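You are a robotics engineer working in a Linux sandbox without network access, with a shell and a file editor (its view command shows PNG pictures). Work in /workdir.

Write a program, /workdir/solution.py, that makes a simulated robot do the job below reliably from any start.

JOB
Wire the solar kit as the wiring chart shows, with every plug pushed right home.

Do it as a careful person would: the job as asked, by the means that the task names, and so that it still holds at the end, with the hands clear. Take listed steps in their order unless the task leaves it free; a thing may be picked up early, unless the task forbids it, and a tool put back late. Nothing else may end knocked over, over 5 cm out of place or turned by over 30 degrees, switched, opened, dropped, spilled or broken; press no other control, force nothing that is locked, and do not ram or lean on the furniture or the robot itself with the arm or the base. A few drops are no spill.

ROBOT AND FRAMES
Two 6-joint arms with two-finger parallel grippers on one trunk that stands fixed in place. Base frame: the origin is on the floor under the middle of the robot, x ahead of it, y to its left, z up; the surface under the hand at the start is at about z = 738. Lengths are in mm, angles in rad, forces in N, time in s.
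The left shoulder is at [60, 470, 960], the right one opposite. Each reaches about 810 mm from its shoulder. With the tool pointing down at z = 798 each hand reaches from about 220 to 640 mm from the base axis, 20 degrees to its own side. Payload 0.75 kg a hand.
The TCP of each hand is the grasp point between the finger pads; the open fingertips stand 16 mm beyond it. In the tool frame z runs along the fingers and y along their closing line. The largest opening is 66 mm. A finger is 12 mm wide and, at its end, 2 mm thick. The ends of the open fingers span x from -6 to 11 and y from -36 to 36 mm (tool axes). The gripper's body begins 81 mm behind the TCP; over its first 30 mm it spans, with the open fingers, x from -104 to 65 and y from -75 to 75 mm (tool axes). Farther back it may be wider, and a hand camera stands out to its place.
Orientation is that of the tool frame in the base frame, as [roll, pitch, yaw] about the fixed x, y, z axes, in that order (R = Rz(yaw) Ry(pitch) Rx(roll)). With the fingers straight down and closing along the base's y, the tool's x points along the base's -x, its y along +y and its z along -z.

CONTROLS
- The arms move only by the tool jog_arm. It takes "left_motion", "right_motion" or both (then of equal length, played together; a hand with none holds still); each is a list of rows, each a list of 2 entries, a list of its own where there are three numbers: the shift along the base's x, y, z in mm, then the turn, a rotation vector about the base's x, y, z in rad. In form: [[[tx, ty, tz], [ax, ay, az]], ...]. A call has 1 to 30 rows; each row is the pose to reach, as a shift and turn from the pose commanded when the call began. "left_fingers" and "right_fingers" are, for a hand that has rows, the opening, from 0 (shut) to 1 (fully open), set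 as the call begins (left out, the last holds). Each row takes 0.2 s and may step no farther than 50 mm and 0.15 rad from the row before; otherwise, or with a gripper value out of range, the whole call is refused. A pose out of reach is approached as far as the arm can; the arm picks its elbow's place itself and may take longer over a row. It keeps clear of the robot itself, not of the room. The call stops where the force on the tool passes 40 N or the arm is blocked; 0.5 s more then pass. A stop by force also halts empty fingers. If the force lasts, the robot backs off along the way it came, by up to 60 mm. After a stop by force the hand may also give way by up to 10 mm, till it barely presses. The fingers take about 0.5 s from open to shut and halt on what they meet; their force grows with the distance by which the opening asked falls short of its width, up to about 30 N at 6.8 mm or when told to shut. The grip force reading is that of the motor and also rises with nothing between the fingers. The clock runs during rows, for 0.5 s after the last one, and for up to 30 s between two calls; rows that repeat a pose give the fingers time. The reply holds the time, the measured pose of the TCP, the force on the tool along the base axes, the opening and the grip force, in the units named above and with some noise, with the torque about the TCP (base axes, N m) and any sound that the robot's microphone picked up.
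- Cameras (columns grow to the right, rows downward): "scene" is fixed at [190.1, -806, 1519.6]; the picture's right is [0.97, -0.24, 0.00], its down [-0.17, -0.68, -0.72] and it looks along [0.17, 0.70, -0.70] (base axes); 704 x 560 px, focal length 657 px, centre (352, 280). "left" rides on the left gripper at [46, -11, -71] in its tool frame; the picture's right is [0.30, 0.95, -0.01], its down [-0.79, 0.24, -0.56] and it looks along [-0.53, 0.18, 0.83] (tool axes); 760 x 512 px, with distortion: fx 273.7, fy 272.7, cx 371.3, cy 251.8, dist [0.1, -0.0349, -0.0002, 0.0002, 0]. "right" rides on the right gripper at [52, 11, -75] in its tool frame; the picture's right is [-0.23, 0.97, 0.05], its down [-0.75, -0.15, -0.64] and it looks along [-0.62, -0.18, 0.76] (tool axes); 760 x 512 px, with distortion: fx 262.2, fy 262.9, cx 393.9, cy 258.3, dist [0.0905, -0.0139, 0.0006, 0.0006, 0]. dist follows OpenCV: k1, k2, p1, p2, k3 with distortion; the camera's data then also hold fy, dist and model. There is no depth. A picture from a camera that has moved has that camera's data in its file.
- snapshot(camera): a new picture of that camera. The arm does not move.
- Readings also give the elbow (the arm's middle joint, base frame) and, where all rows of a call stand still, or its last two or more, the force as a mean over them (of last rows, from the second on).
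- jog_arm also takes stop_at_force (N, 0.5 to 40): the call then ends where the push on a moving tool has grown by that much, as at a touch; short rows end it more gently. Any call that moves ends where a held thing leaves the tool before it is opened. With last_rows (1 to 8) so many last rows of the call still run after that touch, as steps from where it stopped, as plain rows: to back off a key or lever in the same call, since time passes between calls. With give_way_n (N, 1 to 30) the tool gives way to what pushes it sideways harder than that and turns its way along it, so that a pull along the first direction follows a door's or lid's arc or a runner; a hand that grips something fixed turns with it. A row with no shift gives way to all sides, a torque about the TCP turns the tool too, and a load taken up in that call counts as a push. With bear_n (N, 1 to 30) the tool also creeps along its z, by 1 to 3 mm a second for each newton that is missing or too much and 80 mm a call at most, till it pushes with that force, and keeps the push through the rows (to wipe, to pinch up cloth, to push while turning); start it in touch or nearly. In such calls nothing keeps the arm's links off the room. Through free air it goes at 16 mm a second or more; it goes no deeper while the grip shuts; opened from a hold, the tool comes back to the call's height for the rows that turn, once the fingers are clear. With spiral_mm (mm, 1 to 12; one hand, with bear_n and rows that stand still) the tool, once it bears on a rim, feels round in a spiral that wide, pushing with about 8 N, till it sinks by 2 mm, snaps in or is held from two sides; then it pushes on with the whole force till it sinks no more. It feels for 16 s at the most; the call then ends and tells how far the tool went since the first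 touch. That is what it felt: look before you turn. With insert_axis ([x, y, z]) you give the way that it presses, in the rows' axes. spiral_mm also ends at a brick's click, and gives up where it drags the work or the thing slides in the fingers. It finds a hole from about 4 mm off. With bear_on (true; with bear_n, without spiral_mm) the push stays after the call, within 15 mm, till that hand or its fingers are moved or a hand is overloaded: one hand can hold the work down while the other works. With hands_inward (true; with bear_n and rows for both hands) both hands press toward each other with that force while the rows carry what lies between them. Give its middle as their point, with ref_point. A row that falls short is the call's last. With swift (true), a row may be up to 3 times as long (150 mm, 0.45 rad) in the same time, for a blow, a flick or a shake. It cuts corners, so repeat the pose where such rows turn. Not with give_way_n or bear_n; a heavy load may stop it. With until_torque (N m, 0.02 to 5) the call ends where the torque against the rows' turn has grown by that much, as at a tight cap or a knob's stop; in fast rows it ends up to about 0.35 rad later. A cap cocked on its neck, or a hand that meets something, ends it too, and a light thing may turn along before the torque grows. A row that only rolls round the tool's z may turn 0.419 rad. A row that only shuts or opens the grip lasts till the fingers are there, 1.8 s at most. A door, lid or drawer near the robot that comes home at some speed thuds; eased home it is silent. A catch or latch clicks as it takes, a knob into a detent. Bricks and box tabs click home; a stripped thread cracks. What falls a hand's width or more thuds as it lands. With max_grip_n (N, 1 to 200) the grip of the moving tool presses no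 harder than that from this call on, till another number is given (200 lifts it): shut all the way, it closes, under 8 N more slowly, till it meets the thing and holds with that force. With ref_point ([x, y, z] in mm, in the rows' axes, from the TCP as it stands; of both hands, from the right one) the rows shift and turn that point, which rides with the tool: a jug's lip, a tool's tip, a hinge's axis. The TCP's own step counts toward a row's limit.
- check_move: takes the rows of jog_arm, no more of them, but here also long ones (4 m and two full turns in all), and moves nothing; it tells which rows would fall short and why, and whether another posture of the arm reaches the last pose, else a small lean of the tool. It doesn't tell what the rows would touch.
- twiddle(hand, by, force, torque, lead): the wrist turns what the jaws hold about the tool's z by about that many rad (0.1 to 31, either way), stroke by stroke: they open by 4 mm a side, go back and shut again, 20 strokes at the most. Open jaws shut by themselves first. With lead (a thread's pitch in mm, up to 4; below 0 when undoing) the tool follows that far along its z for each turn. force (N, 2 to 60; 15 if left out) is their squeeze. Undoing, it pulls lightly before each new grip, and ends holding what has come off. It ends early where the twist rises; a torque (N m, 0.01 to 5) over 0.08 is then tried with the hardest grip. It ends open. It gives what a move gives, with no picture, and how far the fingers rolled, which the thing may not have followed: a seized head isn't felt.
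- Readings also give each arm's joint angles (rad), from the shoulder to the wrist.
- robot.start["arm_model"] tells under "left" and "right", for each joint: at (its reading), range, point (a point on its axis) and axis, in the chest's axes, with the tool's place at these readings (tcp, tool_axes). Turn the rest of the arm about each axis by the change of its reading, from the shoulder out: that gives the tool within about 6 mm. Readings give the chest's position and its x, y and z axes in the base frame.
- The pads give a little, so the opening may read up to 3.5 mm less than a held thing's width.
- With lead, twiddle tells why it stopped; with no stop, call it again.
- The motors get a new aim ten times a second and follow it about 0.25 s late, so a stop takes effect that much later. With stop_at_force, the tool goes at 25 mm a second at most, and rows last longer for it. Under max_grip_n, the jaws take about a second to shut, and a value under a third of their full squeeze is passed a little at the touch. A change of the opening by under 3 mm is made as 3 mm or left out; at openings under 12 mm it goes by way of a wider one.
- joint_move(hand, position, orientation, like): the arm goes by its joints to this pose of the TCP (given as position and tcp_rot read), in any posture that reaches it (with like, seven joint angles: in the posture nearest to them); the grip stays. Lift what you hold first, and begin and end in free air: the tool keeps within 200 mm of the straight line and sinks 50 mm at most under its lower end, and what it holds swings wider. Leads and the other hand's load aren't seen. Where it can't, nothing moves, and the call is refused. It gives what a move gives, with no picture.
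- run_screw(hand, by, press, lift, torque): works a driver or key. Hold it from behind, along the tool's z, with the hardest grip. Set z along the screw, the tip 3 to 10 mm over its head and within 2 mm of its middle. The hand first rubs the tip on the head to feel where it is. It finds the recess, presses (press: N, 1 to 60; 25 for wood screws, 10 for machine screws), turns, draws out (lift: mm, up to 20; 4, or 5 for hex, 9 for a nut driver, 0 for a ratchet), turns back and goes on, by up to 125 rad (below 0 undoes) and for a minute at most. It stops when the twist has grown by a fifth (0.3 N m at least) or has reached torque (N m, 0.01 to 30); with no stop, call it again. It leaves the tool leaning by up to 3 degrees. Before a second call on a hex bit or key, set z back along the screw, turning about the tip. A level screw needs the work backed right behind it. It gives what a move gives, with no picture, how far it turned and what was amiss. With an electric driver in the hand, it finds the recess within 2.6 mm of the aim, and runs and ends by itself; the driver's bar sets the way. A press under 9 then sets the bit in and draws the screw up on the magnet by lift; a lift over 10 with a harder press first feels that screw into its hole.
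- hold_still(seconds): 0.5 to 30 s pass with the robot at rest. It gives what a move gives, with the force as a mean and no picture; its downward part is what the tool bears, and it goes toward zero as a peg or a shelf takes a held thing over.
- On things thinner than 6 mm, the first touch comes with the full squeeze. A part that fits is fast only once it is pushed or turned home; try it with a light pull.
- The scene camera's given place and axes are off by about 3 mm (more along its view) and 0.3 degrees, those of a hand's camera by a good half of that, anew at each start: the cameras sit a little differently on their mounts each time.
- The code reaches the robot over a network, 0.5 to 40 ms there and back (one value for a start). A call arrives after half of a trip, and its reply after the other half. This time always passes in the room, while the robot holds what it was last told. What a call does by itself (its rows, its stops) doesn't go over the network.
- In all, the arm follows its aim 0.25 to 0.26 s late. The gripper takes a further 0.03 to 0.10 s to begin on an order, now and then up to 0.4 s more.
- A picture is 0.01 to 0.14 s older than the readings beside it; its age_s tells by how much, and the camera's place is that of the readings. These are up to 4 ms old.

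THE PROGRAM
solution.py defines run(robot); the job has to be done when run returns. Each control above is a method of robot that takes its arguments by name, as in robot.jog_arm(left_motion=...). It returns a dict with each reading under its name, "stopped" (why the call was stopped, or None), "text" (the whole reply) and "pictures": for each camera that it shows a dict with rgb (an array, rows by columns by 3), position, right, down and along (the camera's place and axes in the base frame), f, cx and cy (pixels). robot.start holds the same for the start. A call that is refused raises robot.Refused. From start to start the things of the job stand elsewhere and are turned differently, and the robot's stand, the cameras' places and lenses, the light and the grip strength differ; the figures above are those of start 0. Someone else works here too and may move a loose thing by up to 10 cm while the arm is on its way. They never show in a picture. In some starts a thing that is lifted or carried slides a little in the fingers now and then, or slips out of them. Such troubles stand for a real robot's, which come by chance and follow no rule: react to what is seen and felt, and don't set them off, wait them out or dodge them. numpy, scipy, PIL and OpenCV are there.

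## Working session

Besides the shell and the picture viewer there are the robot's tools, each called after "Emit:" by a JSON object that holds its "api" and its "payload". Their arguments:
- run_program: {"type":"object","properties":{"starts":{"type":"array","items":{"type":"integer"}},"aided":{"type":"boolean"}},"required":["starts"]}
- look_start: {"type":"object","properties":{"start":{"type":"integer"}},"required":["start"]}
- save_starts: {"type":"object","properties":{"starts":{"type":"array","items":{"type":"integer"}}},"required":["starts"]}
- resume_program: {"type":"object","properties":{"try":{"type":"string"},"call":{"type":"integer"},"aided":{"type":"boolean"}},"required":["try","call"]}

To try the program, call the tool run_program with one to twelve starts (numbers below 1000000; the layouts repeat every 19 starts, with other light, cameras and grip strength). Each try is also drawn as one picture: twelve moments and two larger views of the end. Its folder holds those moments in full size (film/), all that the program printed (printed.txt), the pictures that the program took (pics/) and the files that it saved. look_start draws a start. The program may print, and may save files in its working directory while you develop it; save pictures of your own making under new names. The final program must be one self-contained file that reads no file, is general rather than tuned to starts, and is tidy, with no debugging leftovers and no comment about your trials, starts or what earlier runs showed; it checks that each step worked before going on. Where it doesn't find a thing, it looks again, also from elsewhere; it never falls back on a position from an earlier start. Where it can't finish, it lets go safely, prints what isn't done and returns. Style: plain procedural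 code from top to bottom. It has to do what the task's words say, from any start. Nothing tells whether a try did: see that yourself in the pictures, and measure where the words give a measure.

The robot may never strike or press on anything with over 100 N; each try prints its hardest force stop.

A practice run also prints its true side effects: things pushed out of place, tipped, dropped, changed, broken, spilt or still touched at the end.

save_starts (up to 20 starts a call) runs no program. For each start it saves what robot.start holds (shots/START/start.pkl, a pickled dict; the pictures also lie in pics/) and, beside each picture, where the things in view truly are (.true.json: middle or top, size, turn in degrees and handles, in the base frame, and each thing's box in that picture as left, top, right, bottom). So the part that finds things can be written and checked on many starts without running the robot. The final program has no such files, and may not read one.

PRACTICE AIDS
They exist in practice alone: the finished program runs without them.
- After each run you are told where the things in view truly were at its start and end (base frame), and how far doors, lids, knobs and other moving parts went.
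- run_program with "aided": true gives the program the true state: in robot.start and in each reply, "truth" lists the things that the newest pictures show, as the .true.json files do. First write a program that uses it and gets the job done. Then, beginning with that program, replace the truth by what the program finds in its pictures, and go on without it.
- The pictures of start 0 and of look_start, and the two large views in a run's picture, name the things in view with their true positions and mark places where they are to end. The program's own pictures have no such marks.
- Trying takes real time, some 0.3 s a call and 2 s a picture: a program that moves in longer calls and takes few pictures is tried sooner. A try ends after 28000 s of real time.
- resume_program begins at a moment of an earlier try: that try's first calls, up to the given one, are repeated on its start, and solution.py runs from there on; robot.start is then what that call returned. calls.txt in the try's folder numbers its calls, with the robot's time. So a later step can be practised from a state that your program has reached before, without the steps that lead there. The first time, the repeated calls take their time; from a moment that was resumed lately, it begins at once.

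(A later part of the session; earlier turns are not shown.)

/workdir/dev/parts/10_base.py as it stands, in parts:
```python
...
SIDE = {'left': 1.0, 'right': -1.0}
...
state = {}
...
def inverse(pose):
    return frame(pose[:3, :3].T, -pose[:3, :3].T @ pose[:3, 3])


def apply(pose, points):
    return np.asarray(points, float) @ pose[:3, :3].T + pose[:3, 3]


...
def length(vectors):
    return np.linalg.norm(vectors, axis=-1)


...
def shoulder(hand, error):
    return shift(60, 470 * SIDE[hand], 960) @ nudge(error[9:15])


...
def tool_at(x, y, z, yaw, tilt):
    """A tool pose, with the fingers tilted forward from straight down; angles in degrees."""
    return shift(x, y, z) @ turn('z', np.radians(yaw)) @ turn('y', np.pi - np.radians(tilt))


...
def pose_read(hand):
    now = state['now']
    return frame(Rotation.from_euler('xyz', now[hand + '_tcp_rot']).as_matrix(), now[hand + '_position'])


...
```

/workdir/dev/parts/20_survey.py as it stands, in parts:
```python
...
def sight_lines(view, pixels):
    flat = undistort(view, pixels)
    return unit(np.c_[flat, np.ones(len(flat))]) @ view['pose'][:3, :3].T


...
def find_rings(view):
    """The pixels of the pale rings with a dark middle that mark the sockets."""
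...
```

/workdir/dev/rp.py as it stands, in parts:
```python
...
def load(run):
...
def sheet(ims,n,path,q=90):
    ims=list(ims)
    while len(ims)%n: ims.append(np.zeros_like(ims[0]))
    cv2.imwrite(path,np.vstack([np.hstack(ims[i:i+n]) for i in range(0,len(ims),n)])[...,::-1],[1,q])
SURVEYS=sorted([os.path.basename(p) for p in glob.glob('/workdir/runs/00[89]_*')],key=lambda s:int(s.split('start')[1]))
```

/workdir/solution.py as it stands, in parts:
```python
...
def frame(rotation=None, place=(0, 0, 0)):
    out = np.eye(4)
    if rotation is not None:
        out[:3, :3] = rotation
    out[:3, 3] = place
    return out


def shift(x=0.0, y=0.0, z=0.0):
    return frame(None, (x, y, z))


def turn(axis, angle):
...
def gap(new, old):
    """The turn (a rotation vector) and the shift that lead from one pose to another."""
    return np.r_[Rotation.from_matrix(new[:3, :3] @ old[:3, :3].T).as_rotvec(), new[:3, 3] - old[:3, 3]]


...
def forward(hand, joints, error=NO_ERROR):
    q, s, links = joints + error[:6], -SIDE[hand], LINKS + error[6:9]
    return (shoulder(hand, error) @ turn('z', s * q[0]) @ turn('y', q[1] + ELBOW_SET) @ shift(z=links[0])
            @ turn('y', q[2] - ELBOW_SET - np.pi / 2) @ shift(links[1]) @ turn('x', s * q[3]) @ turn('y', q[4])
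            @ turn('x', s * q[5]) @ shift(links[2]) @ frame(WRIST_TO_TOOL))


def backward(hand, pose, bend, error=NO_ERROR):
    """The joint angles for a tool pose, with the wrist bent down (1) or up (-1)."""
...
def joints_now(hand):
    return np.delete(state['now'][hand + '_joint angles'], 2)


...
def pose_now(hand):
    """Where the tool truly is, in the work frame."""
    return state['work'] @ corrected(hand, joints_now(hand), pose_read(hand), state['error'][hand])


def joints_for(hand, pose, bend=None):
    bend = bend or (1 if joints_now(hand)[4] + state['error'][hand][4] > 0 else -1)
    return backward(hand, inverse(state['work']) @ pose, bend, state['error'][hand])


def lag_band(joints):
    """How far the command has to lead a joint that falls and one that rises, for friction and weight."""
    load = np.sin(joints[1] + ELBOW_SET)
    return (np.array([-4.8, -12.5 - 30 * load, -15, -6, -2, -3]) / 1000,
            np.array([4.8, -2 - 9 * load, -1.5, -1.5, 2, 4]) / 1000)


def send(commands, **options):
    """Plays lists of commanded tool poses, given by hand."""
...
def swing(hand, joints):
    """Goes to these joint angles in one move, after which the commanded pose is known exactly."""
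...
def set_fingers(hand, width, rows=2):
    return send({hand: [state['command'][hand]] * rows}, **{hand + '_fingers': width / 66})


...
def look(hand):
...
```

View /workdir/v/a.jpg

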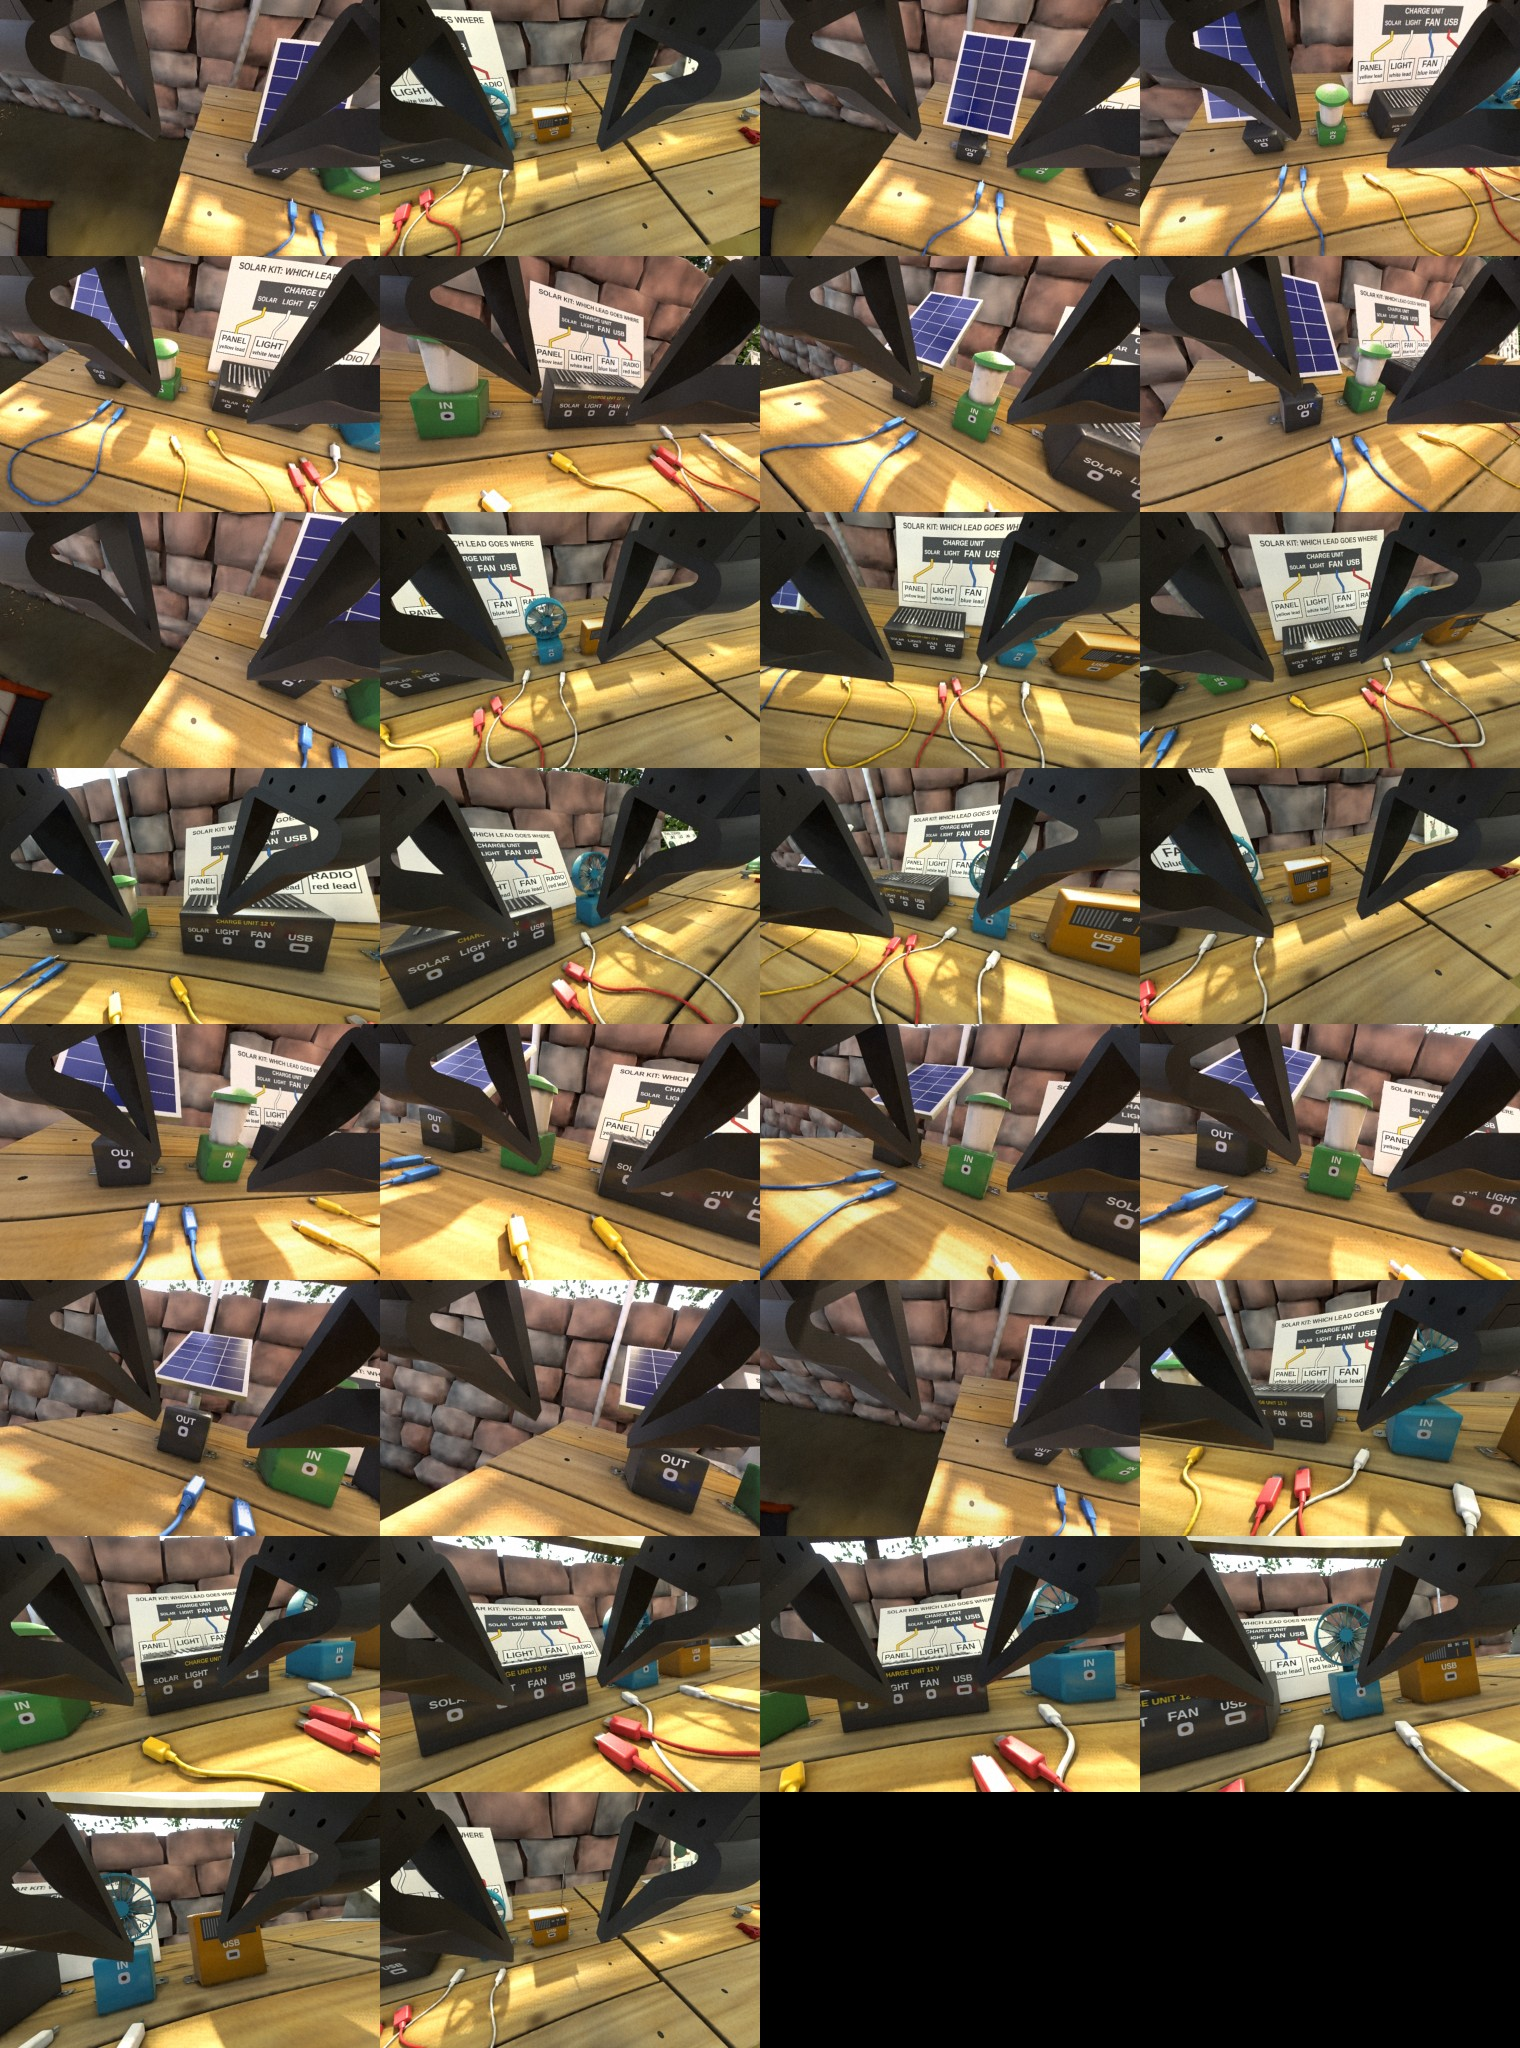

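```bash
cd /workdir; tail -3 runs/008_start0/calls.txt | cut -c1-200; cat > dev/t7.py <<'EOF'
exec(open('/workdir/dev/rp.py').read())
for r in SURVEYS:
    st=pickle.load(open(f'/workdir/runs/{r}/state.pkl','rb')); state.update(st)
    S=st['sockets']; 
    print(r,'sh',[apply(st['work'],[60,470*s,960]).round() for s in (1,-1)],'sock y',S[:,1].round())
    for h in SIDE:
        out=[]
        for s in S:
            p=tool_at(-22,s[1],52,0,45)
            w=apply(inverse(shoulder(h,st['error'][h]))@inverse(st['work'])@p,[0,0,-199.7])
            out.append(round(float(length(w))))
        print('     ',h,out)
EOF
python3 dev/t7.py
```

```text
58 75.0 s snapshot
59 77.6 s joint_move
60 77.6 s snapshot
008_start0 sh [array([-381.,  503.,  223.]), array([-460., -434.,  219.])] sock y [ 321.  161.  -13.  -64. -114. -164. -338. -498.]
      left [286, 407, 562, 609, 656, 703, 870, 1025]
      right [812, 666, 516, 475, 437, 402, 313, 304]
009_start1 sh [array([-469.,  494.,  220.]), array([-516., -445.,  218.])] sock y [ 435.  275.  100.   50.   -0.  -50. -226. -386.]
      left [316, 380, 502, 542, 584, 627, 784, 933]
      right [947, 801, 648, 606, 566, 528, 413, 355]
008_start2 sh [array([-616.,  339.,  216.]), array([-403., -577.,  212.])] sock y [ 223.   63. -111. -161. -211. -262. -436. -596.]
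      left [468, 531, 640, 676, 714, 754, 899, 1040]
      right [837, 685, 525, 481, 439, 398, 279, 240]
009_start3 sh [array([-378.,  516.,  221.]), array([-484., -418.,  220.])] sock y [ 302.  142.  -33.  -83. -133. -183. -357. -517.]
      left [305, 433, 590, 637, 685, 732, 900, 1056]
      right [790, 647, 503, 465, 431, 399, 328, 336]
009_start4 sh [array([-441.,  497.,  219.]), array([-496., -442.,  218.])] sock y [ 369.  209.   34.  -16.  -66. -116. -290. -450.]
      left [305, 400, 540, 583, 627, 673, 835, 987]
      right [878, 733, 583, 543, 505, 469, 369, 336]
009_start5 sh [array([-518.,  427.,  229.]), array([-438., -510.,  227.])] sock y [ 372.  212.   37.  -12.  -62. -112. -287. -447.]
      left [364, 419, 530, 568, 607, 648, 800, 945]
      right [923, 771, 611, 567, 524, 482, 352, 279]
009_start6 sh [array([-420.,  530.,  217.]), array([-544., -402.,  218.])] sock y [ 405.  245.   71.   21.  -29.  -79. -254. -414.]
      left [286, 384, 527, 571, 616, 662, 826, 979]
      right [893, 752, 608, 570, 534, 500, 410, 382]
008_start7 sh [array([-358.,  565.,  224.]), array([-569., -352.,  225.])] sock y [ 439.  279.  104.   54.    4.  -46. -221. -381.]
      left [234, 347, 501, 547, 594, 641, 810, 966]
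      right [888, 749, 610, 573, 539, 507, 426, 407]
009_start8 sh [array([-510.,  447.,  226.]), array([-466., -492.,  228.])] sock y [ 251.   91.  -84. -134. -184. -234. -408. -568.]
      left [398, 497, 635, 677, 720, 765, 924, 1074]
      right [806, 661, 512, 474, 437, 403, 319, 317]
009_start9 sh [array([-377.,  534.,  221.]), array([-520., -395.,  222.])] sock y [ 431.  271.   96.   46.   -4.  -54. -229. -388.]
      left [236, 338, 487, 532, 579, 625, 792, 947]
      right [902, 759, 610, 571, 533, 497, 398, 361]
008_start10 sh [array([-371.,  569.,  229.]), array([-585., -346.,  229.])] sock y [ 465.  305.  130.   80.   30.  -20. -195. -355.]
      left [235, 338, 487, 533, 579, 626, 793, 948]
      right [915, 777, 637, 601, 567, 535, 450, 424]
009_start11 sh [array([-506.,  446.,  228.]), array([-460., -493.,  229.])] sock y [ 369.  209.   35.  -15.  -65. -115. -290. -450.]
      left [351, 416, 535, 575, 616, 658, 812, 959]
      right [913, 764, 608, 565, 523, 483, 363, 304]
009_start12 sh [array([-410.,  475.,  213.]), array([-422., -465.,  211.])] sock y [ 403.  243.   67.   17.  -32.  -83. -257. -417.]
      left [256, 339, 477, 520, 564, 610, 773, 926]
      right [908, 756, 594, 550, 507, 464, 334, 266]
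008_start13 sh [array([-395.,  488.,  228.]), array([-436., -451.,  229.])] sock y [ 288.  128.  -47.  -97. -147. -197. -371. -531.]
      left [307, 429, 584, 630, 676, 724, 891, 1046]
      right [789, 642, 491, 450, 412, 377, 289, 289]
009_start14 sh [array([-455.,  482.,  229.]), array([-479., -458.,  229.])] sock y [ 338.  178.    4.  -46.  -96. -146. -321. -481.]
      left [328, 424, 563, 606, 650, 695, 857, 1008]
      right [859, 713, 561, 521, 482, 446, 346, 318]
009_start16 sh [array([-580.,  374.,  229.]), array([-415., -552.,  229.])] sock y [ 345.  185.   10.  -40.  -90. -140. -315. -475.]
      left [417, 457, 553, 587, 623, 661, 805, 945]
      right [933, 780, 618, 573, 528, 485, 349, 268]
009_start17 sh [array([-552.,  405.,  226.]), array([-437., -528.,  224.])] sock y [ 356.  196.   21.  -29.  -79. -129. -304. -464.]
      left [398, 447, 551, 588, 625, 665, 813, 955]
      right [925, 774, 613, 569, 525, 483, 352, 279]
008_start18 sh [array([-608.,  336.,  222.]), array([-386., -578.,  219.])] sock y [ 276.  116.  -59. -109. -159. -209. -383. -543.]
      left [451, 499, 597, 632, 668, 706, 848, 988]
      right [885, 731, 567, 521, 476, 433, 297, 226]
```

```bash
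cd /workdir; cat > dev/parts/15_move.py <<'EOF'

def between(start, end, share):
    step = gap(end, start) * share
    return frame(Rotation.from_rotvec(step[:3]).as_matrix() @ start[:3, :3], start[:3, 3] + step[3:])


def bend_now(hand):
    return 1 if joints_now(hand)[4] + state['error'][hand][4] > 0 else -1


def commanded_joints(hand):
    here = joints_now(hand)
    return min((backward(hand, state['command'][hand], bend) for bend in (1, -1)), key=lambda joints: length(joints - here))


def glide(hand, target, speed=120.0, **options):
    """Moves the tool along a straight line, easing in and out, with the command leading each joint by its lag."""
    start = pose_now(hand)
    step = gap(target, start)
    rows = int(min(30, 1 + np.ceil(max(length(step[3:]) / speed, length(step[:3]) / 0.42) / 0.2)))
    joints = joints_for(hand, start)
    lead, commands = commanded_joints(hand) - joints, []
    for share in (1 - np.cos(np.pi * np.arange(1, rows + 1) / rows)) / 2:
        before, joints = joints, joints_for(hand, between(start, target, share))
        lead = np.clip(lead + 4 * (joints - before), *lag_band(joints))
        commands.append(forward(hand, joints + lead))
    return send({hand: commands}, **options)


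def settle(hand, target, tolerance=0.5):
    """Corrects the command till the tool is at the target."""
    for _ in range(8):
        here = pose_now(hand)
        miss = gap(target, here)
        print('   settle', miss * [1000, 1000, 1000, 1, 1, 1])
        if length(miss[3:]) < tolerance and length(miss[:3]) < 0.02 * tolerance:
            return True
        joints = joints_for(hand, here)
        change = joints_for(hand, target) - joints
        lead = commanded_joints(hand) - joints
        print('      lead', lead * 1000, 'change', change * 1000)
        falling, rising = lag_band(joints)
        lead = np.where(change > 0.0003, np.maximum(lead, rising - 0.001), np.where(change < -0.0003, np.minimum(lead, falling + 0.001), lead))
        send({hand: [forward(hand, joints + change + lead)]})
    return False
EOF
cat > dev/exp2.py <<'EOF'

def show(hand,tag):
    n=state['now']; p=pose_now(hand)
    print(tag,'t',n['time'],'pos',p[:3,3],'F',state['work'][:3,:3]@n[hand+'_force'],'T',n[hand+'_torque'],'w',n[hand+'_width'],n[hand+'_grasp_force'],'lead',1000*(commanded_joints(hand)-joints_for(hand,p)),n.get('stopped'))
def run(robot):
    import pickle
    state.update(pickle.load(open('/workdir/runs/008_start0/state.pkl','rb')))
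    state.update(robot=robot, now=robot.start)
    h='right'
    P=state['work']@shift(476,-261,744)@turn('z',np.radians(-15)); yaw=np.degrees(np.arctan2(P[1,0],P[0,0]))
    P=shift(P[0,3],P[1,3],6)@turn('z',np.radians(yaw))
    hold=tool_at(-9,0,12.3,0,40)
    G=P@hold
    set_fingers(h,34)
    swing(h,joints_for(h,shift(z=90)@G,1)); show(h,'above'); look(h)
    glide(h,shift(z=30)@G); settle(h,shift(z=30)@G); look(h)
    glide(h,G,60); settle(h,G); show(h,'at'); look(h)
    set_fingers(h,0,4); show(h,'shut'); look(h)
    glide(h,shift(z=60)@G); show(h,'up'); look(h)
    s=state['sockets'][3]
    goal=lambda d: shift(-15-d,s[1],40)@hold
    glide(h,shift(z=20)@goal(50)); look(h)
    glide(h,goal(16),60); settle(h,goal(16)); show(h,'pre'); look(h)
    base=state['command'][h]
    ax=state['work'][0,:3]
    for d in (3,6,9,12,15,18,21,24,27,30,34,38):
        r=send({h:[frame(None,ax*d)@base]}); show(h,'push %d'%d); look(h)
        if r['stopped']: break
EOF
cat > dev/mk.sh <<'EOF'
#!/bin/bash
cd /workdir; cat dev/parts/*.py $@ dev/harness.py > solution.py; python3 -m py_compile solution.py
EOF
chmod +x dev/mk.sh; dev/mk.sh dev/exp2.py
```

```text
(no output)
```

Emit:
{"api": "resume_program", "payload": {"try": "008_start0", "call": 59, "aided": true}}

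```text
start 0: the program ran to its end; ended at 110 s after 53 calls; force stops 0; side effects: sk white lead a is still touched; picture: runs/010_start0/film.png
truly, at the start (base frame, mm): yellow lead middle [305.0, -41.0, 740.0]; yellow plug middle [366.0, 77.0, 744.0], turned -40.0 degrees; yellow plug middle [409.0, 4.0, 744.0], turned -39.0 degrees; white lead middle [351.0, -279.0, 741.0]; white plug middle [476.0, -261.0, 744.0], turned -105.0 degrees; white plug middle [451.0, -357.0, 744.0], turned -105.0 degrees; blue lead middle [276.0, 271.0, 740.0]; blue plug middle [394.0, 278.0, 744.0], turned -96.0 degrees; blue plug middle [385.0, 234.0, 744.0], turned -87.0 degrees; red lead middle [297.0, -223.0, 742.0]; red plug middle [391.0, -168.0, 744.0], turned -73.0 degrees; red plug middle [414.0, -198.0, 744.0], turned -61.0 degrees
truly, at the end (base frame, mm): yellow lead middle [305.0, -41.0, 740.0]; yellow plug middle [366.0, 77.0, 744.0], turned -40.0 degrees; yellow plug middle [409.0, 4.0, 744.0], turned -39.0 degrees; white lead middle [356.0, -210.0, 749.0]; white plug middle [459.0, -39.0, 776.0], turned -84.0 degrees; white plug middle [451.0, -357.0, 744.0], turned -115.0 degrees; blue lead middle [276.0, 271.0, 740.0]; blue plug middle [394.0, 278.0, 744.0], turned -96.0 degrees; blue plug middle [385.0, 234.0, 744.0], turned -87.0 degrees; red lead middle [290.0, -182.0, 742.0]; red plug middle [383.0, -131.0, 744.0], turned -75.0 degrees; red plug middle [399.0, -151.0, 744.0], turned -97.0 degrees; wiring chart middle [758.0, -136.0, 878.0], turned -84.0 degrees
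 settle [-3.27  1.96  3.66 -0.2  -0.17 -0.85]
      lead [ -5.17  -8.08 -14.84   0.18  -3.03  -8.83] change [-0.37  1.18  0.16  1.68 -1.03 -5.83]
   settle [-0.5   0.19 -4.77  0.01 -0.89 -0.39]
      lead [ -5.51  -7.62 -14.18  -0.16  -0.43  -4.9 ] change [-0.34  0.47  0.66 -0.33  2.6   3.93]
   settle [ 3.43 -0.32  0.52 -0.01  0.8   0.76]
      lead [-5.11 -8.86 -3.08 -4.   -0.71  3.36] change [ 0.4  -1.24 -0.58  1.   -1.71  0.36]
   settle [-0.44 -1.12  4.15  0.21 -0.13  0.04]
pre t 100.9 pos [-40.21 -63.42  52.26] F [ 0.51  0.47 -2.8 ] T [-0.03, 0.02, -0.04] w 11.9 30.3 lead [  2.96 -36.63 -11.7   -6.51  -4.45   3.19] None
push 3 t 101.7 pos [-38.53 -60.5   55.48] F [-2.86 -2.76 -1.78] T [-0.03, -0.02, 0.0] w 11.9 30.2 lead [ -1.84 -30.87 -10.13 -11.7   -5.45   4.64] None
push 6 t 102.4 pos [-38.44 -59.39  56.09] F [-4.69 -3.11 -0.86] T [-0.05, 0.05, -0.06] w 11.9 29.5 lead [ -7.22 -25.75 -18.06  -8.31  -4.28  -1.97] None
push 9 t 103.2 pos [-38.39 -57.49  57.01] F [-7.99 -3.14  0.38] T [-0.07, 0.03, -0.12] w 11.9 29.7 lead [-13.5  -21.58 -22.19  -9.7   -5.44  -5.52] None
push 12 t 104.0 pos [-38.41 -55.7   57.95] F [-9.57 -5.22  0.58] T [-0.07, 0.06, -0.12] w 11.9 29.6 lead [-19.25 -16.54 -27.52 -11.99  -5.    -8.13] None
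push 15 t 104.8 pos [-38.28 -52.88  57.59] F [-13.13  -6.02   1.62] T [-0.08, 0.06, -0.11] w 11.9 29.8 lead [-25.82 -16.85 -26.79 -17.14  -5.99  -5.02] None
push 18 t 105.5 pos [-38.3  -50.25  57.11] F [-14.01  -6.85   1.73] T [-0.03, 0.1, -0.16] w 11.9 30.8 lead [-32.55 -16.8  -27.87 -19.16  -6.42  -5.23] None
push 21 t 106.3 pos [-38.29 -49.03  56.53] F [-16.56  -7.55   2.55] T [-0.08, 0.1, -0.17] w 11.9 29.6 lead [-38.16 -15.18 -32.55 -19.09  -7.87  -8.05] None
push 24 t 107.1 pos [-38.21 -46.71  55.86] F [-18.09  -7.92   3.07] T [-0.03, 0.09, -0.13] w 11.9 29.7 lead [-44.12 -15.45 -32.69 -24.89  -9.42  -5.94] None
push 27 t 107.8 pos [-38.19 -43.87  54.59] F [-20.36  -8.63   3.29] T [-0.03, 0.12, -0.19] w 11.9 29.9 lead [-50.99 -17.32 -33.69 -23.13  -8.48  -9.38] None
push 30 t 108.6 pos [-38.07 -42.27  53.91] F [-21.82  -9.31   3.21] T [-0.06, 0.14, -0.17] w 11.9 30.0 lead [-56.07 -16.39 -36.25 -27.68  -9.59  -6.67] None
push 34 t 109.4 pos [-37.96 -39.48  52.74] F [-24.35  -8.4    3.74] T [-0.11, 0.13, -0.18] w 11.9 30.5 lead [-63.78 -16.36 -39.59 -28.67  -9.49  -9.57] None
push 38 t 110.1 pos [-37.59 -37.36  50.57] F [-25.97  -9.87   4.55] T [-0.09, 0.11, -0.18] w 11.9 30.1 lead [-70.4  -18.11 -42.82 -29.46  -9.65 -11.1 ] None
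```

```bash
cd /workdir; head -60 runs/010_start0/printed.txt | cut -c1-220; cat > dev/sv.py <<'EOF'
exec(open('/workdir/dev/rp.py').read())
V,T,log=load(sys.argv[1]+'*')
idx=eval(sys.argv[2]) if len(sys.argv)>2 else range(len(V))
sc=float(sys.argv[3]) if len(sys.argv)>3 else .5
print(len(V))
ims=[]
for i in idx:
    im=cv2.resize(V[i]['rgb'][::-1,::-1],None,fx=sc,fy=sc,interpolation=cv2.INTER_AREA)
    cv2.putText(im,f"{i} {V[i]['hand']} #{V[i]['call']} t{V[i]['time']:.0f}",(3,14),0,.5,(0,255,0),1); ims.append(im)
sheet(ims,min(len(ims),int(2/sc+.01)),'/workdir/v/a.jpg')
EOF
python3 dev/sv.py 010 "[1,2,3,4,6,7,11,18]" 1
```

```text
above t 80.8 pos [ -39.78 -258.61  111.46] F [-1.49 -2.28  0.41] T [-0.05, 0.04, -0.02] w 33.9 0.0 lead [  1.26  -6.55 -15.39  -4.24  -4.7    3.3 ] None
   settle [-2.98  3.09  4.96 -1.43  0.12 -1.66]
      lead [ -0.5   -5.87 -11.28 -10.67  -3.63   6.12] change [ 1.77  2.15  3.72 -4.67 -1.63  2.12]
   settle [-3.79  6.94  3.1  -1.84 -0.85 -0.68]
      lead [ 3.87 -7.98  2.22 -4.05 -4.87 -4.06] change [  0.07  -2.12   4.72   6.61  -1.24 -10.18]
   settle [-2.87 -0.07 -1.78  0.59 -0.79  0.21]
      lead [  2.53 -30.97   0.38  -0.09  -2.07  -8.1 ] change [-1.34  0.61 -1.84  2.41  2.79 -4.04]
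   settle [-0.39 -0.07 -1.84  0.54 -0.36 -0.09]
      lead [ -4.95  -7.87 -15.87   1.33   1.86  -9.35] change [-1.15  1.14 -1.87  1.42  0.86 -1.25]
   settle [-0.41 -0.09 -1.85  0.22 -0.56 -0.08]
      lead [ -6.    -7.47 -16.16   1.57   2.6   -9.09] change [-1.05  0.4  -0.29  0.24  0.74  0.27]
   settle [-0.36 -0.1  -1.81 -0.52  0.22  0.03]
      lead [ -4.22  -7.6  -15.84   3.41   4.85  -7.98] change [ 1.78 -0.14  0.32  1.84  2.25  1.11]
   settle [ 1.06 -0.9   7.43  0.57  0.79  0.85]
      lead [ 3.08 -9.96 -2.01 -0.6   0.27 -0.09] change [-0.72 -2.36  0.49 -4.01 -4.57 -3.09]
   settle [ 2.27  2.08  0.52 -0.43 -0.08 -0.06]
   settle [ 0.72  1.08 -2.06 -0.88 -1.01 -1.01]
      lead [ -5.72  -7.84 -11.18 -10.52  -3.02  11.33] change [-0.92  0.72  3.82 -4.52 -1.02  7.33]
   settle [-6.59 12.16 -2.46 -1.44 -1.37 -0.92]
      lead [ -6.67  -8.04  -3.9   15.19  -2.08 -16.49] change [ -0.95  -0.2   -1.4   25.7    0.94 -27.82]
   settle [-0.76 -2.66 -2.01 -0.53 -0.82  0.1 ]
      lead [ -6.32  -8.92 -10.11   8.32   3.42  -7.19] change [ 0.35 -0.87  3.89 -6.86  2.42  9.31]
   settle [-1.47  5.22 -0.17 -1.74 -0.69 -1.39]
      lead [  4.3  -32.73   1.33  -2.28   2.21   1.65] change [ 0.5   0.66  3.83  2.72 -1.2  -1.35]
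   settle [ 0.86  1.12  0.02  0.13  0.21 -0.1 ]
at t 91.6 pos [ -38.89 -256.52   18.4 ] F [0.04 0.39 0.7 ] T [0.0, -0.03, -0.04] w 33.9 0.1 lead [ 3.99 -9.29  0.15  0.35 -2.17 -4.66] None
shut t 93.2 pos [ -39.29 -253.35   18.24] F [ 0.95 -0.1   4.89] T [0.02, -0.01, 0.02] w 11.9 30.1 lead [-0.02 -9.36  0.57  5.76  4.27 -6.8 ] None
up t 94.6 pos [ -38.97 -256.1    78.45] F [ 0.3   1.38 -1.2 ] T [0.04, 0.04, 0.04] w 11.9 30.3 lead [ -4.97 -29.87  -4.12  -5.98   2.28   4.2 ] None
   settle [-3.27  1.96  3.66 -0.2  -0.17 -0.85]
      lead [ -5.17  -8.08 -14.84   0.18  -3.03  -8.83] change [-0.37  1.18  0.16  1.68 -1.03 -5.83]
   settle [-0.5   0.19 -4.77  0.01 -0.89 -0.39]
      lead [ -5.51  -7.62 -14.18  -0.16  -0.43  -4.9 ] change [-0.34  0.47  0.66 -0.33  2.6   3.93]
   settle [ 3.43 -0.32  0.52 -0.01  0.8   0.76]
      lead [-5.11 -8.86 -3.08 -4.   -0.71  3.36] change [ 0.4  -1.24 -0.58  1.   -1.71  0.36]
   settle [-0.44 -1.12  4.15  0.21 -0.13  0.04]
pre t 100.9 pos [-40.21 -63.42  52.26] F [ 0.51  0.47 -2.8 ] T [-0.03, 0.02, -0.04] w 11.9 30.3 lead [  2.96 -36.63 -11.7   -6.51  -4.45   3.19] None
push 3 t 101.7 pos [-38.53 -60.5   55.48] F [-2.86 -2.76 -1.78] T [-0.03, -0.02, 0.0] w 11.9 30.2 lead [ -1.84 -30.87 -10.13 -11.7   -5.45   4.64] None
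push 6 t 102.4 pos [-38.44 -59.39  56.09] F [-4.69 -3.11 -0.86] T [-0.05, 0.05, -0.06] w 11.9 29.5 lead [ -7.22 -25.75 -18.06  -8.31  -4.28  -1.97] None
push 9 t 103.2 pos [-38.39 -57.49  57.01] F [-7.99 -3.14  0.38] T [-0.07, 0.03, -0.12] w 11.9 29.7 lead [-13.5  -21.58 -22.19  -9.7   -5.44  -5.52] None
push 12 t 104.0 pos [-38.41 -55.7   57.95] F [-9.57 -5.22  0.58] T [-0.07, 0.06, -0.12] w 11.9 29.6 lead [-19.25 -16.54 -27.52 -11.99  -5.    -8.13] None
push 15 t 104.8 pos [-38.28 -52.88  57.59] F [-13.13  -6.02   1.62] T [-0.08, 0.06, -0.11] w 11.9 29.8 lead [-25.82 -16.85 -26.79 -17.14  -5.99  -5.02] None
push 18 t 105.5 pos [-38.3  -50.25  57.11] F [-14.01  -6.85   1.73] T [-0.03, 0.1, -0.16] w 11.9 30.8 lead [-32.55 -16.8  -27.87 -19.16  -6.42  -5.23] None
push 21 t 106.3 pos [-38.29 -49.03  56.53] F [-16.56  -7.55   2.55] T [-0.08, 0.1, -0.17] w 11.9 29.6 lead [-38.16 -15.18 -32.55 -19.09  -7.87  -8.05] None
push 24 t 107.1 pos [-38.21 -46.71  55.86] F [-18.09  -7.92   3.07] T [-0.03, 0.09, -0.13] w 11.9 29.7 lead [-44.12 -15.45 -32.69 -24.89  -9.42  -5.94] None
push 27 t 107.8 pos [-38.19 -43.87  54.59] F [-20.36  -8.63   3.29] T [-0.03, 0.12, -0.19] w 11.9 29.9 lead [-50.99 -17.32 -33.69 -23.13  -8.48  -9.38] None
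push 30 t 108.6 pos [-38.07 -42.27  53.91] F [-21.82  -9.31   3.21] T [-0.06, 0.14, -0.17] w 11.9 30.0 lead [-56.07 -16.39 -36.25 -27.68  -9.59  -6.67] None
push 34 t 109.4 pos [-37.96 -39.48  52.74] F [-24.35  -8.4    3.74] T [-0.11, 0.13, -0.18] w 11.9 30.5 lead [-63.78 -16.36 -39.59 -28.67  -9.49  -9.57] None
push 38 t 110.1 pos [-37.59 -37.36  50.57] F [-25.97  -9.87   4.55] T [-0.09, 0.11, -0.18] w 11.9 30.1 lead [-70.4  -18.11 -42.82 -29.46  -9.65 -11.1 ] None
19
```

View /workdir/v/a.jpg

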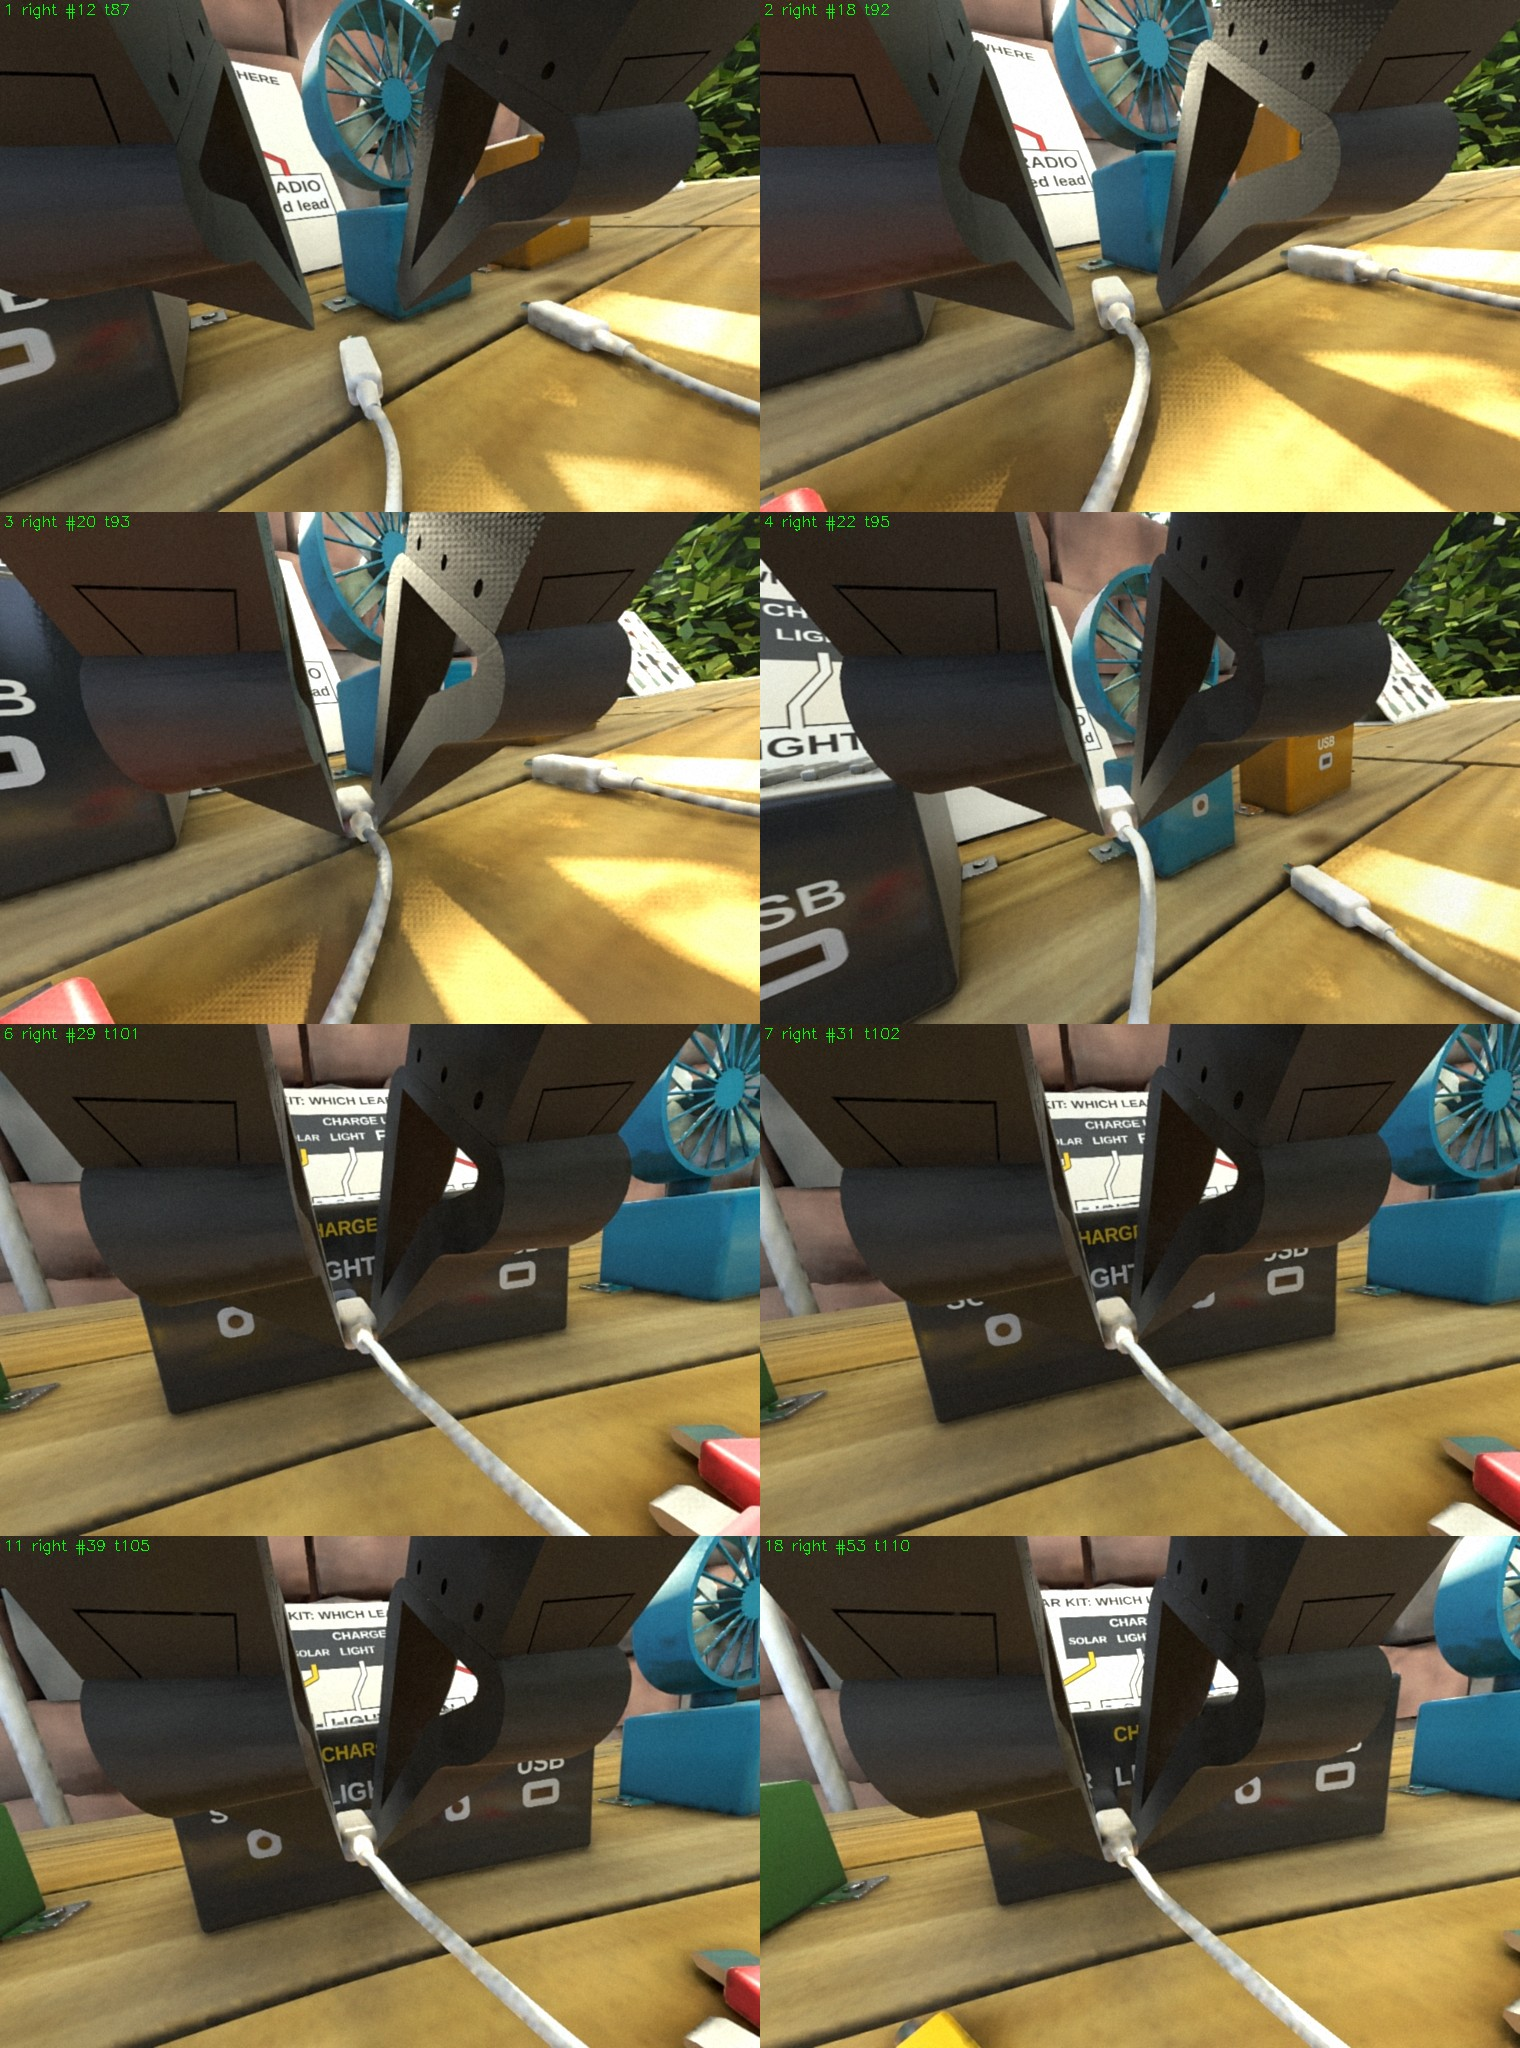

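```bash
cd /workdir; cat > dev/t8.py <<'EOF'
exec(open('/workdir/dev/rp.py').read())
V,T,log=load('010*')
h='right'
def jac(h,q): 
    p=forward(h,q); return np.array([gap(forward(h,q+d),p) for d in 1e-5*np.eye(6)]).T*1e5
cmd=None; rows=[]
for n,a,r in log:
    if n=='joint_move': cmd=frame(Rotation.from_euler('xyz',a['orientation']).as_matrix(),a['position'])
    elif n=='jog_arm' and cmd is not None:
        s,w=a[h+'_motion'][-1]; cmd=frame(Rotation.from_rotvec(w).as_matrix()@cmd[:3,:3],cmd[:3,3]+s)
    else: continue
    state['now']=r; q=backward(h,pose_read(h),1); lead=backward(h,cmd,1)-q
    J=jac(h,q); tau=J[:3].T@r[h+'_torque']+J[3:].T@r[h+'_force']/1000
    rows.append((lead,tau)); print(q,lead*1000,tau)
L,Tau=np.array(rows).transpose(1,0,2)
for j in range(6): 
    c=np.polyfit(L[:,j],-Tau[:,j],1); print(j,c,np.std(np.polyval(c,L[:,j])+Tau[:,j]))
S=state['sockets']
for v in V[5:]:
    R=find_rings(v); out=[]
    for r in R:
        l=sight_lines(v,r[:2])[0]; e=v['pose'][:3,3]; p=e+l*(-e[0]/l[0]); k=np.argmin(length(S-p))
        if length(S[k]-p)<20: out.append((int(k),(p-S[k])[1:]))
    print(v['call'],sorted(out,key=lambda t:t[0]))
EOF
python3 dev/t8.py
```

```text
[ 0.73  0.37  2.02 -1.14  0.66  1.94] [  1.28  -6.53 -15.39  -4.39  -4.73   3.44] [-0.71  0.17  0.9   0.14  0.53 -0.02]
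[ 0.73  0.53  2.01 -1.35  0.59  2.2 ] [ -0.49  -5.83 -11.36 -10.59  -3.63   6.04] [-0.09 -0.11  0.4   0.07  0.23 -0.03]
[ 0.73  0.54  2.01 -1.36  0.59  2.21] [ 3.91 -7.91  2.11 -4.15 -4.85 -3.97] [-0.21 -0.39 -0.23 -0.05  0.19  0.01]
[ 0.73  0.53  2.02 -1.36  0.59  2.21] [  2.53 -30.95   0.35  -0.09  -2.18  -8.1 ] [ 0.25  0.6  -0.59 -0.12 -0.39 -0.  ]
[ 0.73  0.53  2.02 -1.36  0.59  2.2 ] [ -4.97  -7.9  -15.83   1.25   1.75  -9.29] [ 0.13 -0.15  0.47  0.17  0.09  0.05]
[ 0.73  0.53  2.02 -1.36  0.59  2.2 ] [ -5.98  -7.43 -16.22   1.57   2.5   -9.08] [ 0.2  -0.45  0.28  0.1   0.1   0.03]
[ 0.73  0.54  2.02 -1.36  0.59  2.2 ] [ -4.19  -7.55 -15.92   3.6    4.78  -8.14] [ 0.03 -0.15  0.81  0.21  0.24  0.01]
[ 0.73  0.54  2.02 -1.35  0.6   2.21] [ 3.11 -9.91 -2.06 -0.65  0.16 -0.04] [-0.2  -0.08  0.4   0.06  0.2  -0.01]
[ 0.73  0.54  2.02 -1.36  0.6   2.2 ] [ -4.58 -33.11  -0.28  -3.2   -4.17  -3.44] [ 0.5  -0.11 -0.74 -0.1  -0.35  0.04]
[ 0.73  0.62  2.   -1.46  0.58  2.33] [ -5.72  -7.84 -11.22 -10.64  -3.14  11.41] [-0.49 -0.53  0.15  0.02  0.42  0.  ]
[ 0.73  0.62  2.01 -1.49  0.58  2.36] [ -6.68  -8.05  -3.85  15.12  -2.17 -16.43] [ 0.67 -0.43 -0.23 -0.07 -0.12 -0.03]
[ 0.73  0.62  2.   -1.46  0.58  2.32] [ -6.33  -8.94 -10.08   8.45   3.38  -7.3 ] [-0.28 -1.3   0.03  0.    0.41  0.03]
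[ 0.73  0.62  2.   -1.47  0.58  2.33] [  4.29 -32.73   1.32  -2.19   2.08   1.56] [ 0.15  0.35 -0.6  -0.12 -0.37  0.01]
[ 0.73  0.62  2.01 -1.47  0.58  2.34] [ 3.99 -9.28  0.14  0.2  -2.25 -4.53] [ 0.12 -0.39 -0.29 -0.03  0.03  0.04]
[ 0.73  0.62  2.01 -1.48  0.57  2.34] [ 0.   -9.33  0.51  5.82  4.18 -6.86] [-0.17 -2.33 -1.38 -0.34  0.46 -0.  ]
[ 0.73  0.45  2.02 -1.24  0.62  2.06] [ -4.93 -29.83  -4.09  -6.32   2.31   4.55] [ 0.56  0.38 -0.1   0.03 -0.4  -0.01]
[ 1.06  0.65  1.66 -1.06  0.68  1.82] [  3.35 -10.07 -15.29  -0.34  -1.46  -8.5 ] [-0.27  0.3   0.88  0.17  0.37 -0.01]
[ 1.    0.74  1.56 -1.06  0.65  1.77] [ -5.16  -8.05 -14.9    0.35  -3.11  -8.97] [-0.05 -0.15  0.6   0.1   0.36 -0.01]
[ 1.    0.74  1.56 -1.06  0.64  1.76] [ -5.49  -7.6  -14.2   -0.29  -0.42  -4.78] [-0.42 -0.    0.41  0.02  0.32 -0.01]
[ 1.    0.74  1.56 -1.06  0.65  1.76] [-5.1  -8.8  -3.21 -3.75 -0.65  3.14] [ 0.17 -0.47 -0.34 -0.07 -0.04 -0.01]
[ 1.    0.74  1.56 -1.05  0.65  1.76] [  2.97 -36.61 -11.72  -6.63  -4.51   3.3 ] [-0.05  1.46  0.64  0.19 -0.1   0.01]
[ 1.    0.74  1.54 -1.04  0.65  1.75] [ -1.81 -30.79 -10.27 -11.71  -5.37   4.66] [-0.1   1.67  1.93  0.42  0.48 -0.02]
[ 1.    0.74  1.54 -1.04  0.65  1.75] [ -7.2  -25.71 -18.15  -8.14  -4.38  -2.11] [0.38 1.45 2.19 0.59 0.57 0.02]
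[ 1.    0.74  1.54 -1.03  0.65  1.74] [-13.48 -21.55 -22.23  -9.58  -5.55  -5.59] [1.57 1.13 2.53 0.81 0.59 0.05]
[ 1.    0.74  1.53 -1.03  0.65  1.73] [-19.26 -16.54 -27.55 -11.83  -5.07  -8.29] [1.31 1.45 3.38 0.99 0.97 0.05]
[ 1.    0.75  1.52 -1.01  0.65  1.72] [-25.83 -16.86 -26.82 -17.05  -6.06  -5.14] [2.37 1.37 4.03 1.23 1.09 0.04]
[ 1.    0.75  1.51 -1.01  0.65  1.71] [-32.56 -16.86 -27.75 -19.1   -6.64  -5.27] [2.34 1.49 4.37 1.39 1.24 0.11]
[ 1.    0.76  1.51 -1.    0.65  1.7 ] [-38.17 -15.19 -32.53 -19.1   -7.97  -8.05] [3.05 1.44 4.88 1.55 1.39 0.08]
[ 1.01  0.76  1.5  -0.99  0.65  1.68] [-44.11 -15.48 -32.6  -25.08  -9.47  -5.75] [3.56 1.32 5.08 1.65 1.4  0.09]
[ 1.01  0.77  1.49 -0.98  0.65  1.68] [-51.01 -17.35 -33.63 -23.15  -8.62  -9.37] [4.14 1.56 5.68 1.9  1.54 0.13]
[ 1.01  0.77  1.48 -0.97  0.65  1.66] [-56.08 -16.45 -36.1  -27.87  -9.68  -6.48] [4.48 1.91 6.22 2.04 1.69 0.1 ]
[ 1.01  0.78  1.47 -0.96  0.65  1.65] [-63.78 -16.34 -39.62 -28.58  -9.65  -9.65] [5.91 1.81 6.35 2.2  1.54 0.08]
[ 1.01  0.79  1.45 -0.95  0.65  1.64] [-70.4  -18.05 -42.98 -29.35  -9.65 -11.23] [5.98 1.73 6.8  2.3  1.82 0.09]
0 [85.38  0.13] 0.37953295113062746
1 [55.05  0.43] 0.8712995392730317
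2 [175.38   1.05] 0.7328907586540382
3 [63.84 -0.05] 0.33415581705654507
4 [111.93  -0.15] 0.4270792663321526
5 [ 3.09 -0.01] 0.03979931085059795
24 [(2, array([1.15, 0.01])), (5, array([ 1.51, -0.82])), (5, array([-8.14, 14.55])), (6, array([ 0.49, -1.06]))]
29 [(2, array([ 1.72, -0.07])), (5, array([ 1.88, -0.54]))]
31 [(2, array([ 1.21, -0.35])), (5, array([ 1.34, -1.37]))]
33 [(2, array([ 1.24, -0.61])), (5, array([ 1.47, -1.32]))]
35 [(2, array([ 0.97, -0.46])), (5, array([-7.84, 13.94])), (5, array([ 1.45, -1.08]))]
37 [(2, array([ 1.59, -0.53])), (5, array([-7.45, 14.06])), (5, array([ 1.78, -1.14]))]
39 [(2, array([ 1.87, -1.22])), (5, array([ 1.9 , -1.53])), (5, array([-7.36, 13.46]))]
41 [(5, array([ 1.44, -1.51]))]
43 [(5, array([ 1.6, -1.5]))]
45 [(5, array([ 1.75, -1.37]))]
47 [(5, array([ 2.14, -1.51]))]
49 [(5, array([ 2.1, -1.2]))]
51 [(5, array([ 1.88, -1.31]))]
53 [(5, array([ 1.73, -1.74]))]
```

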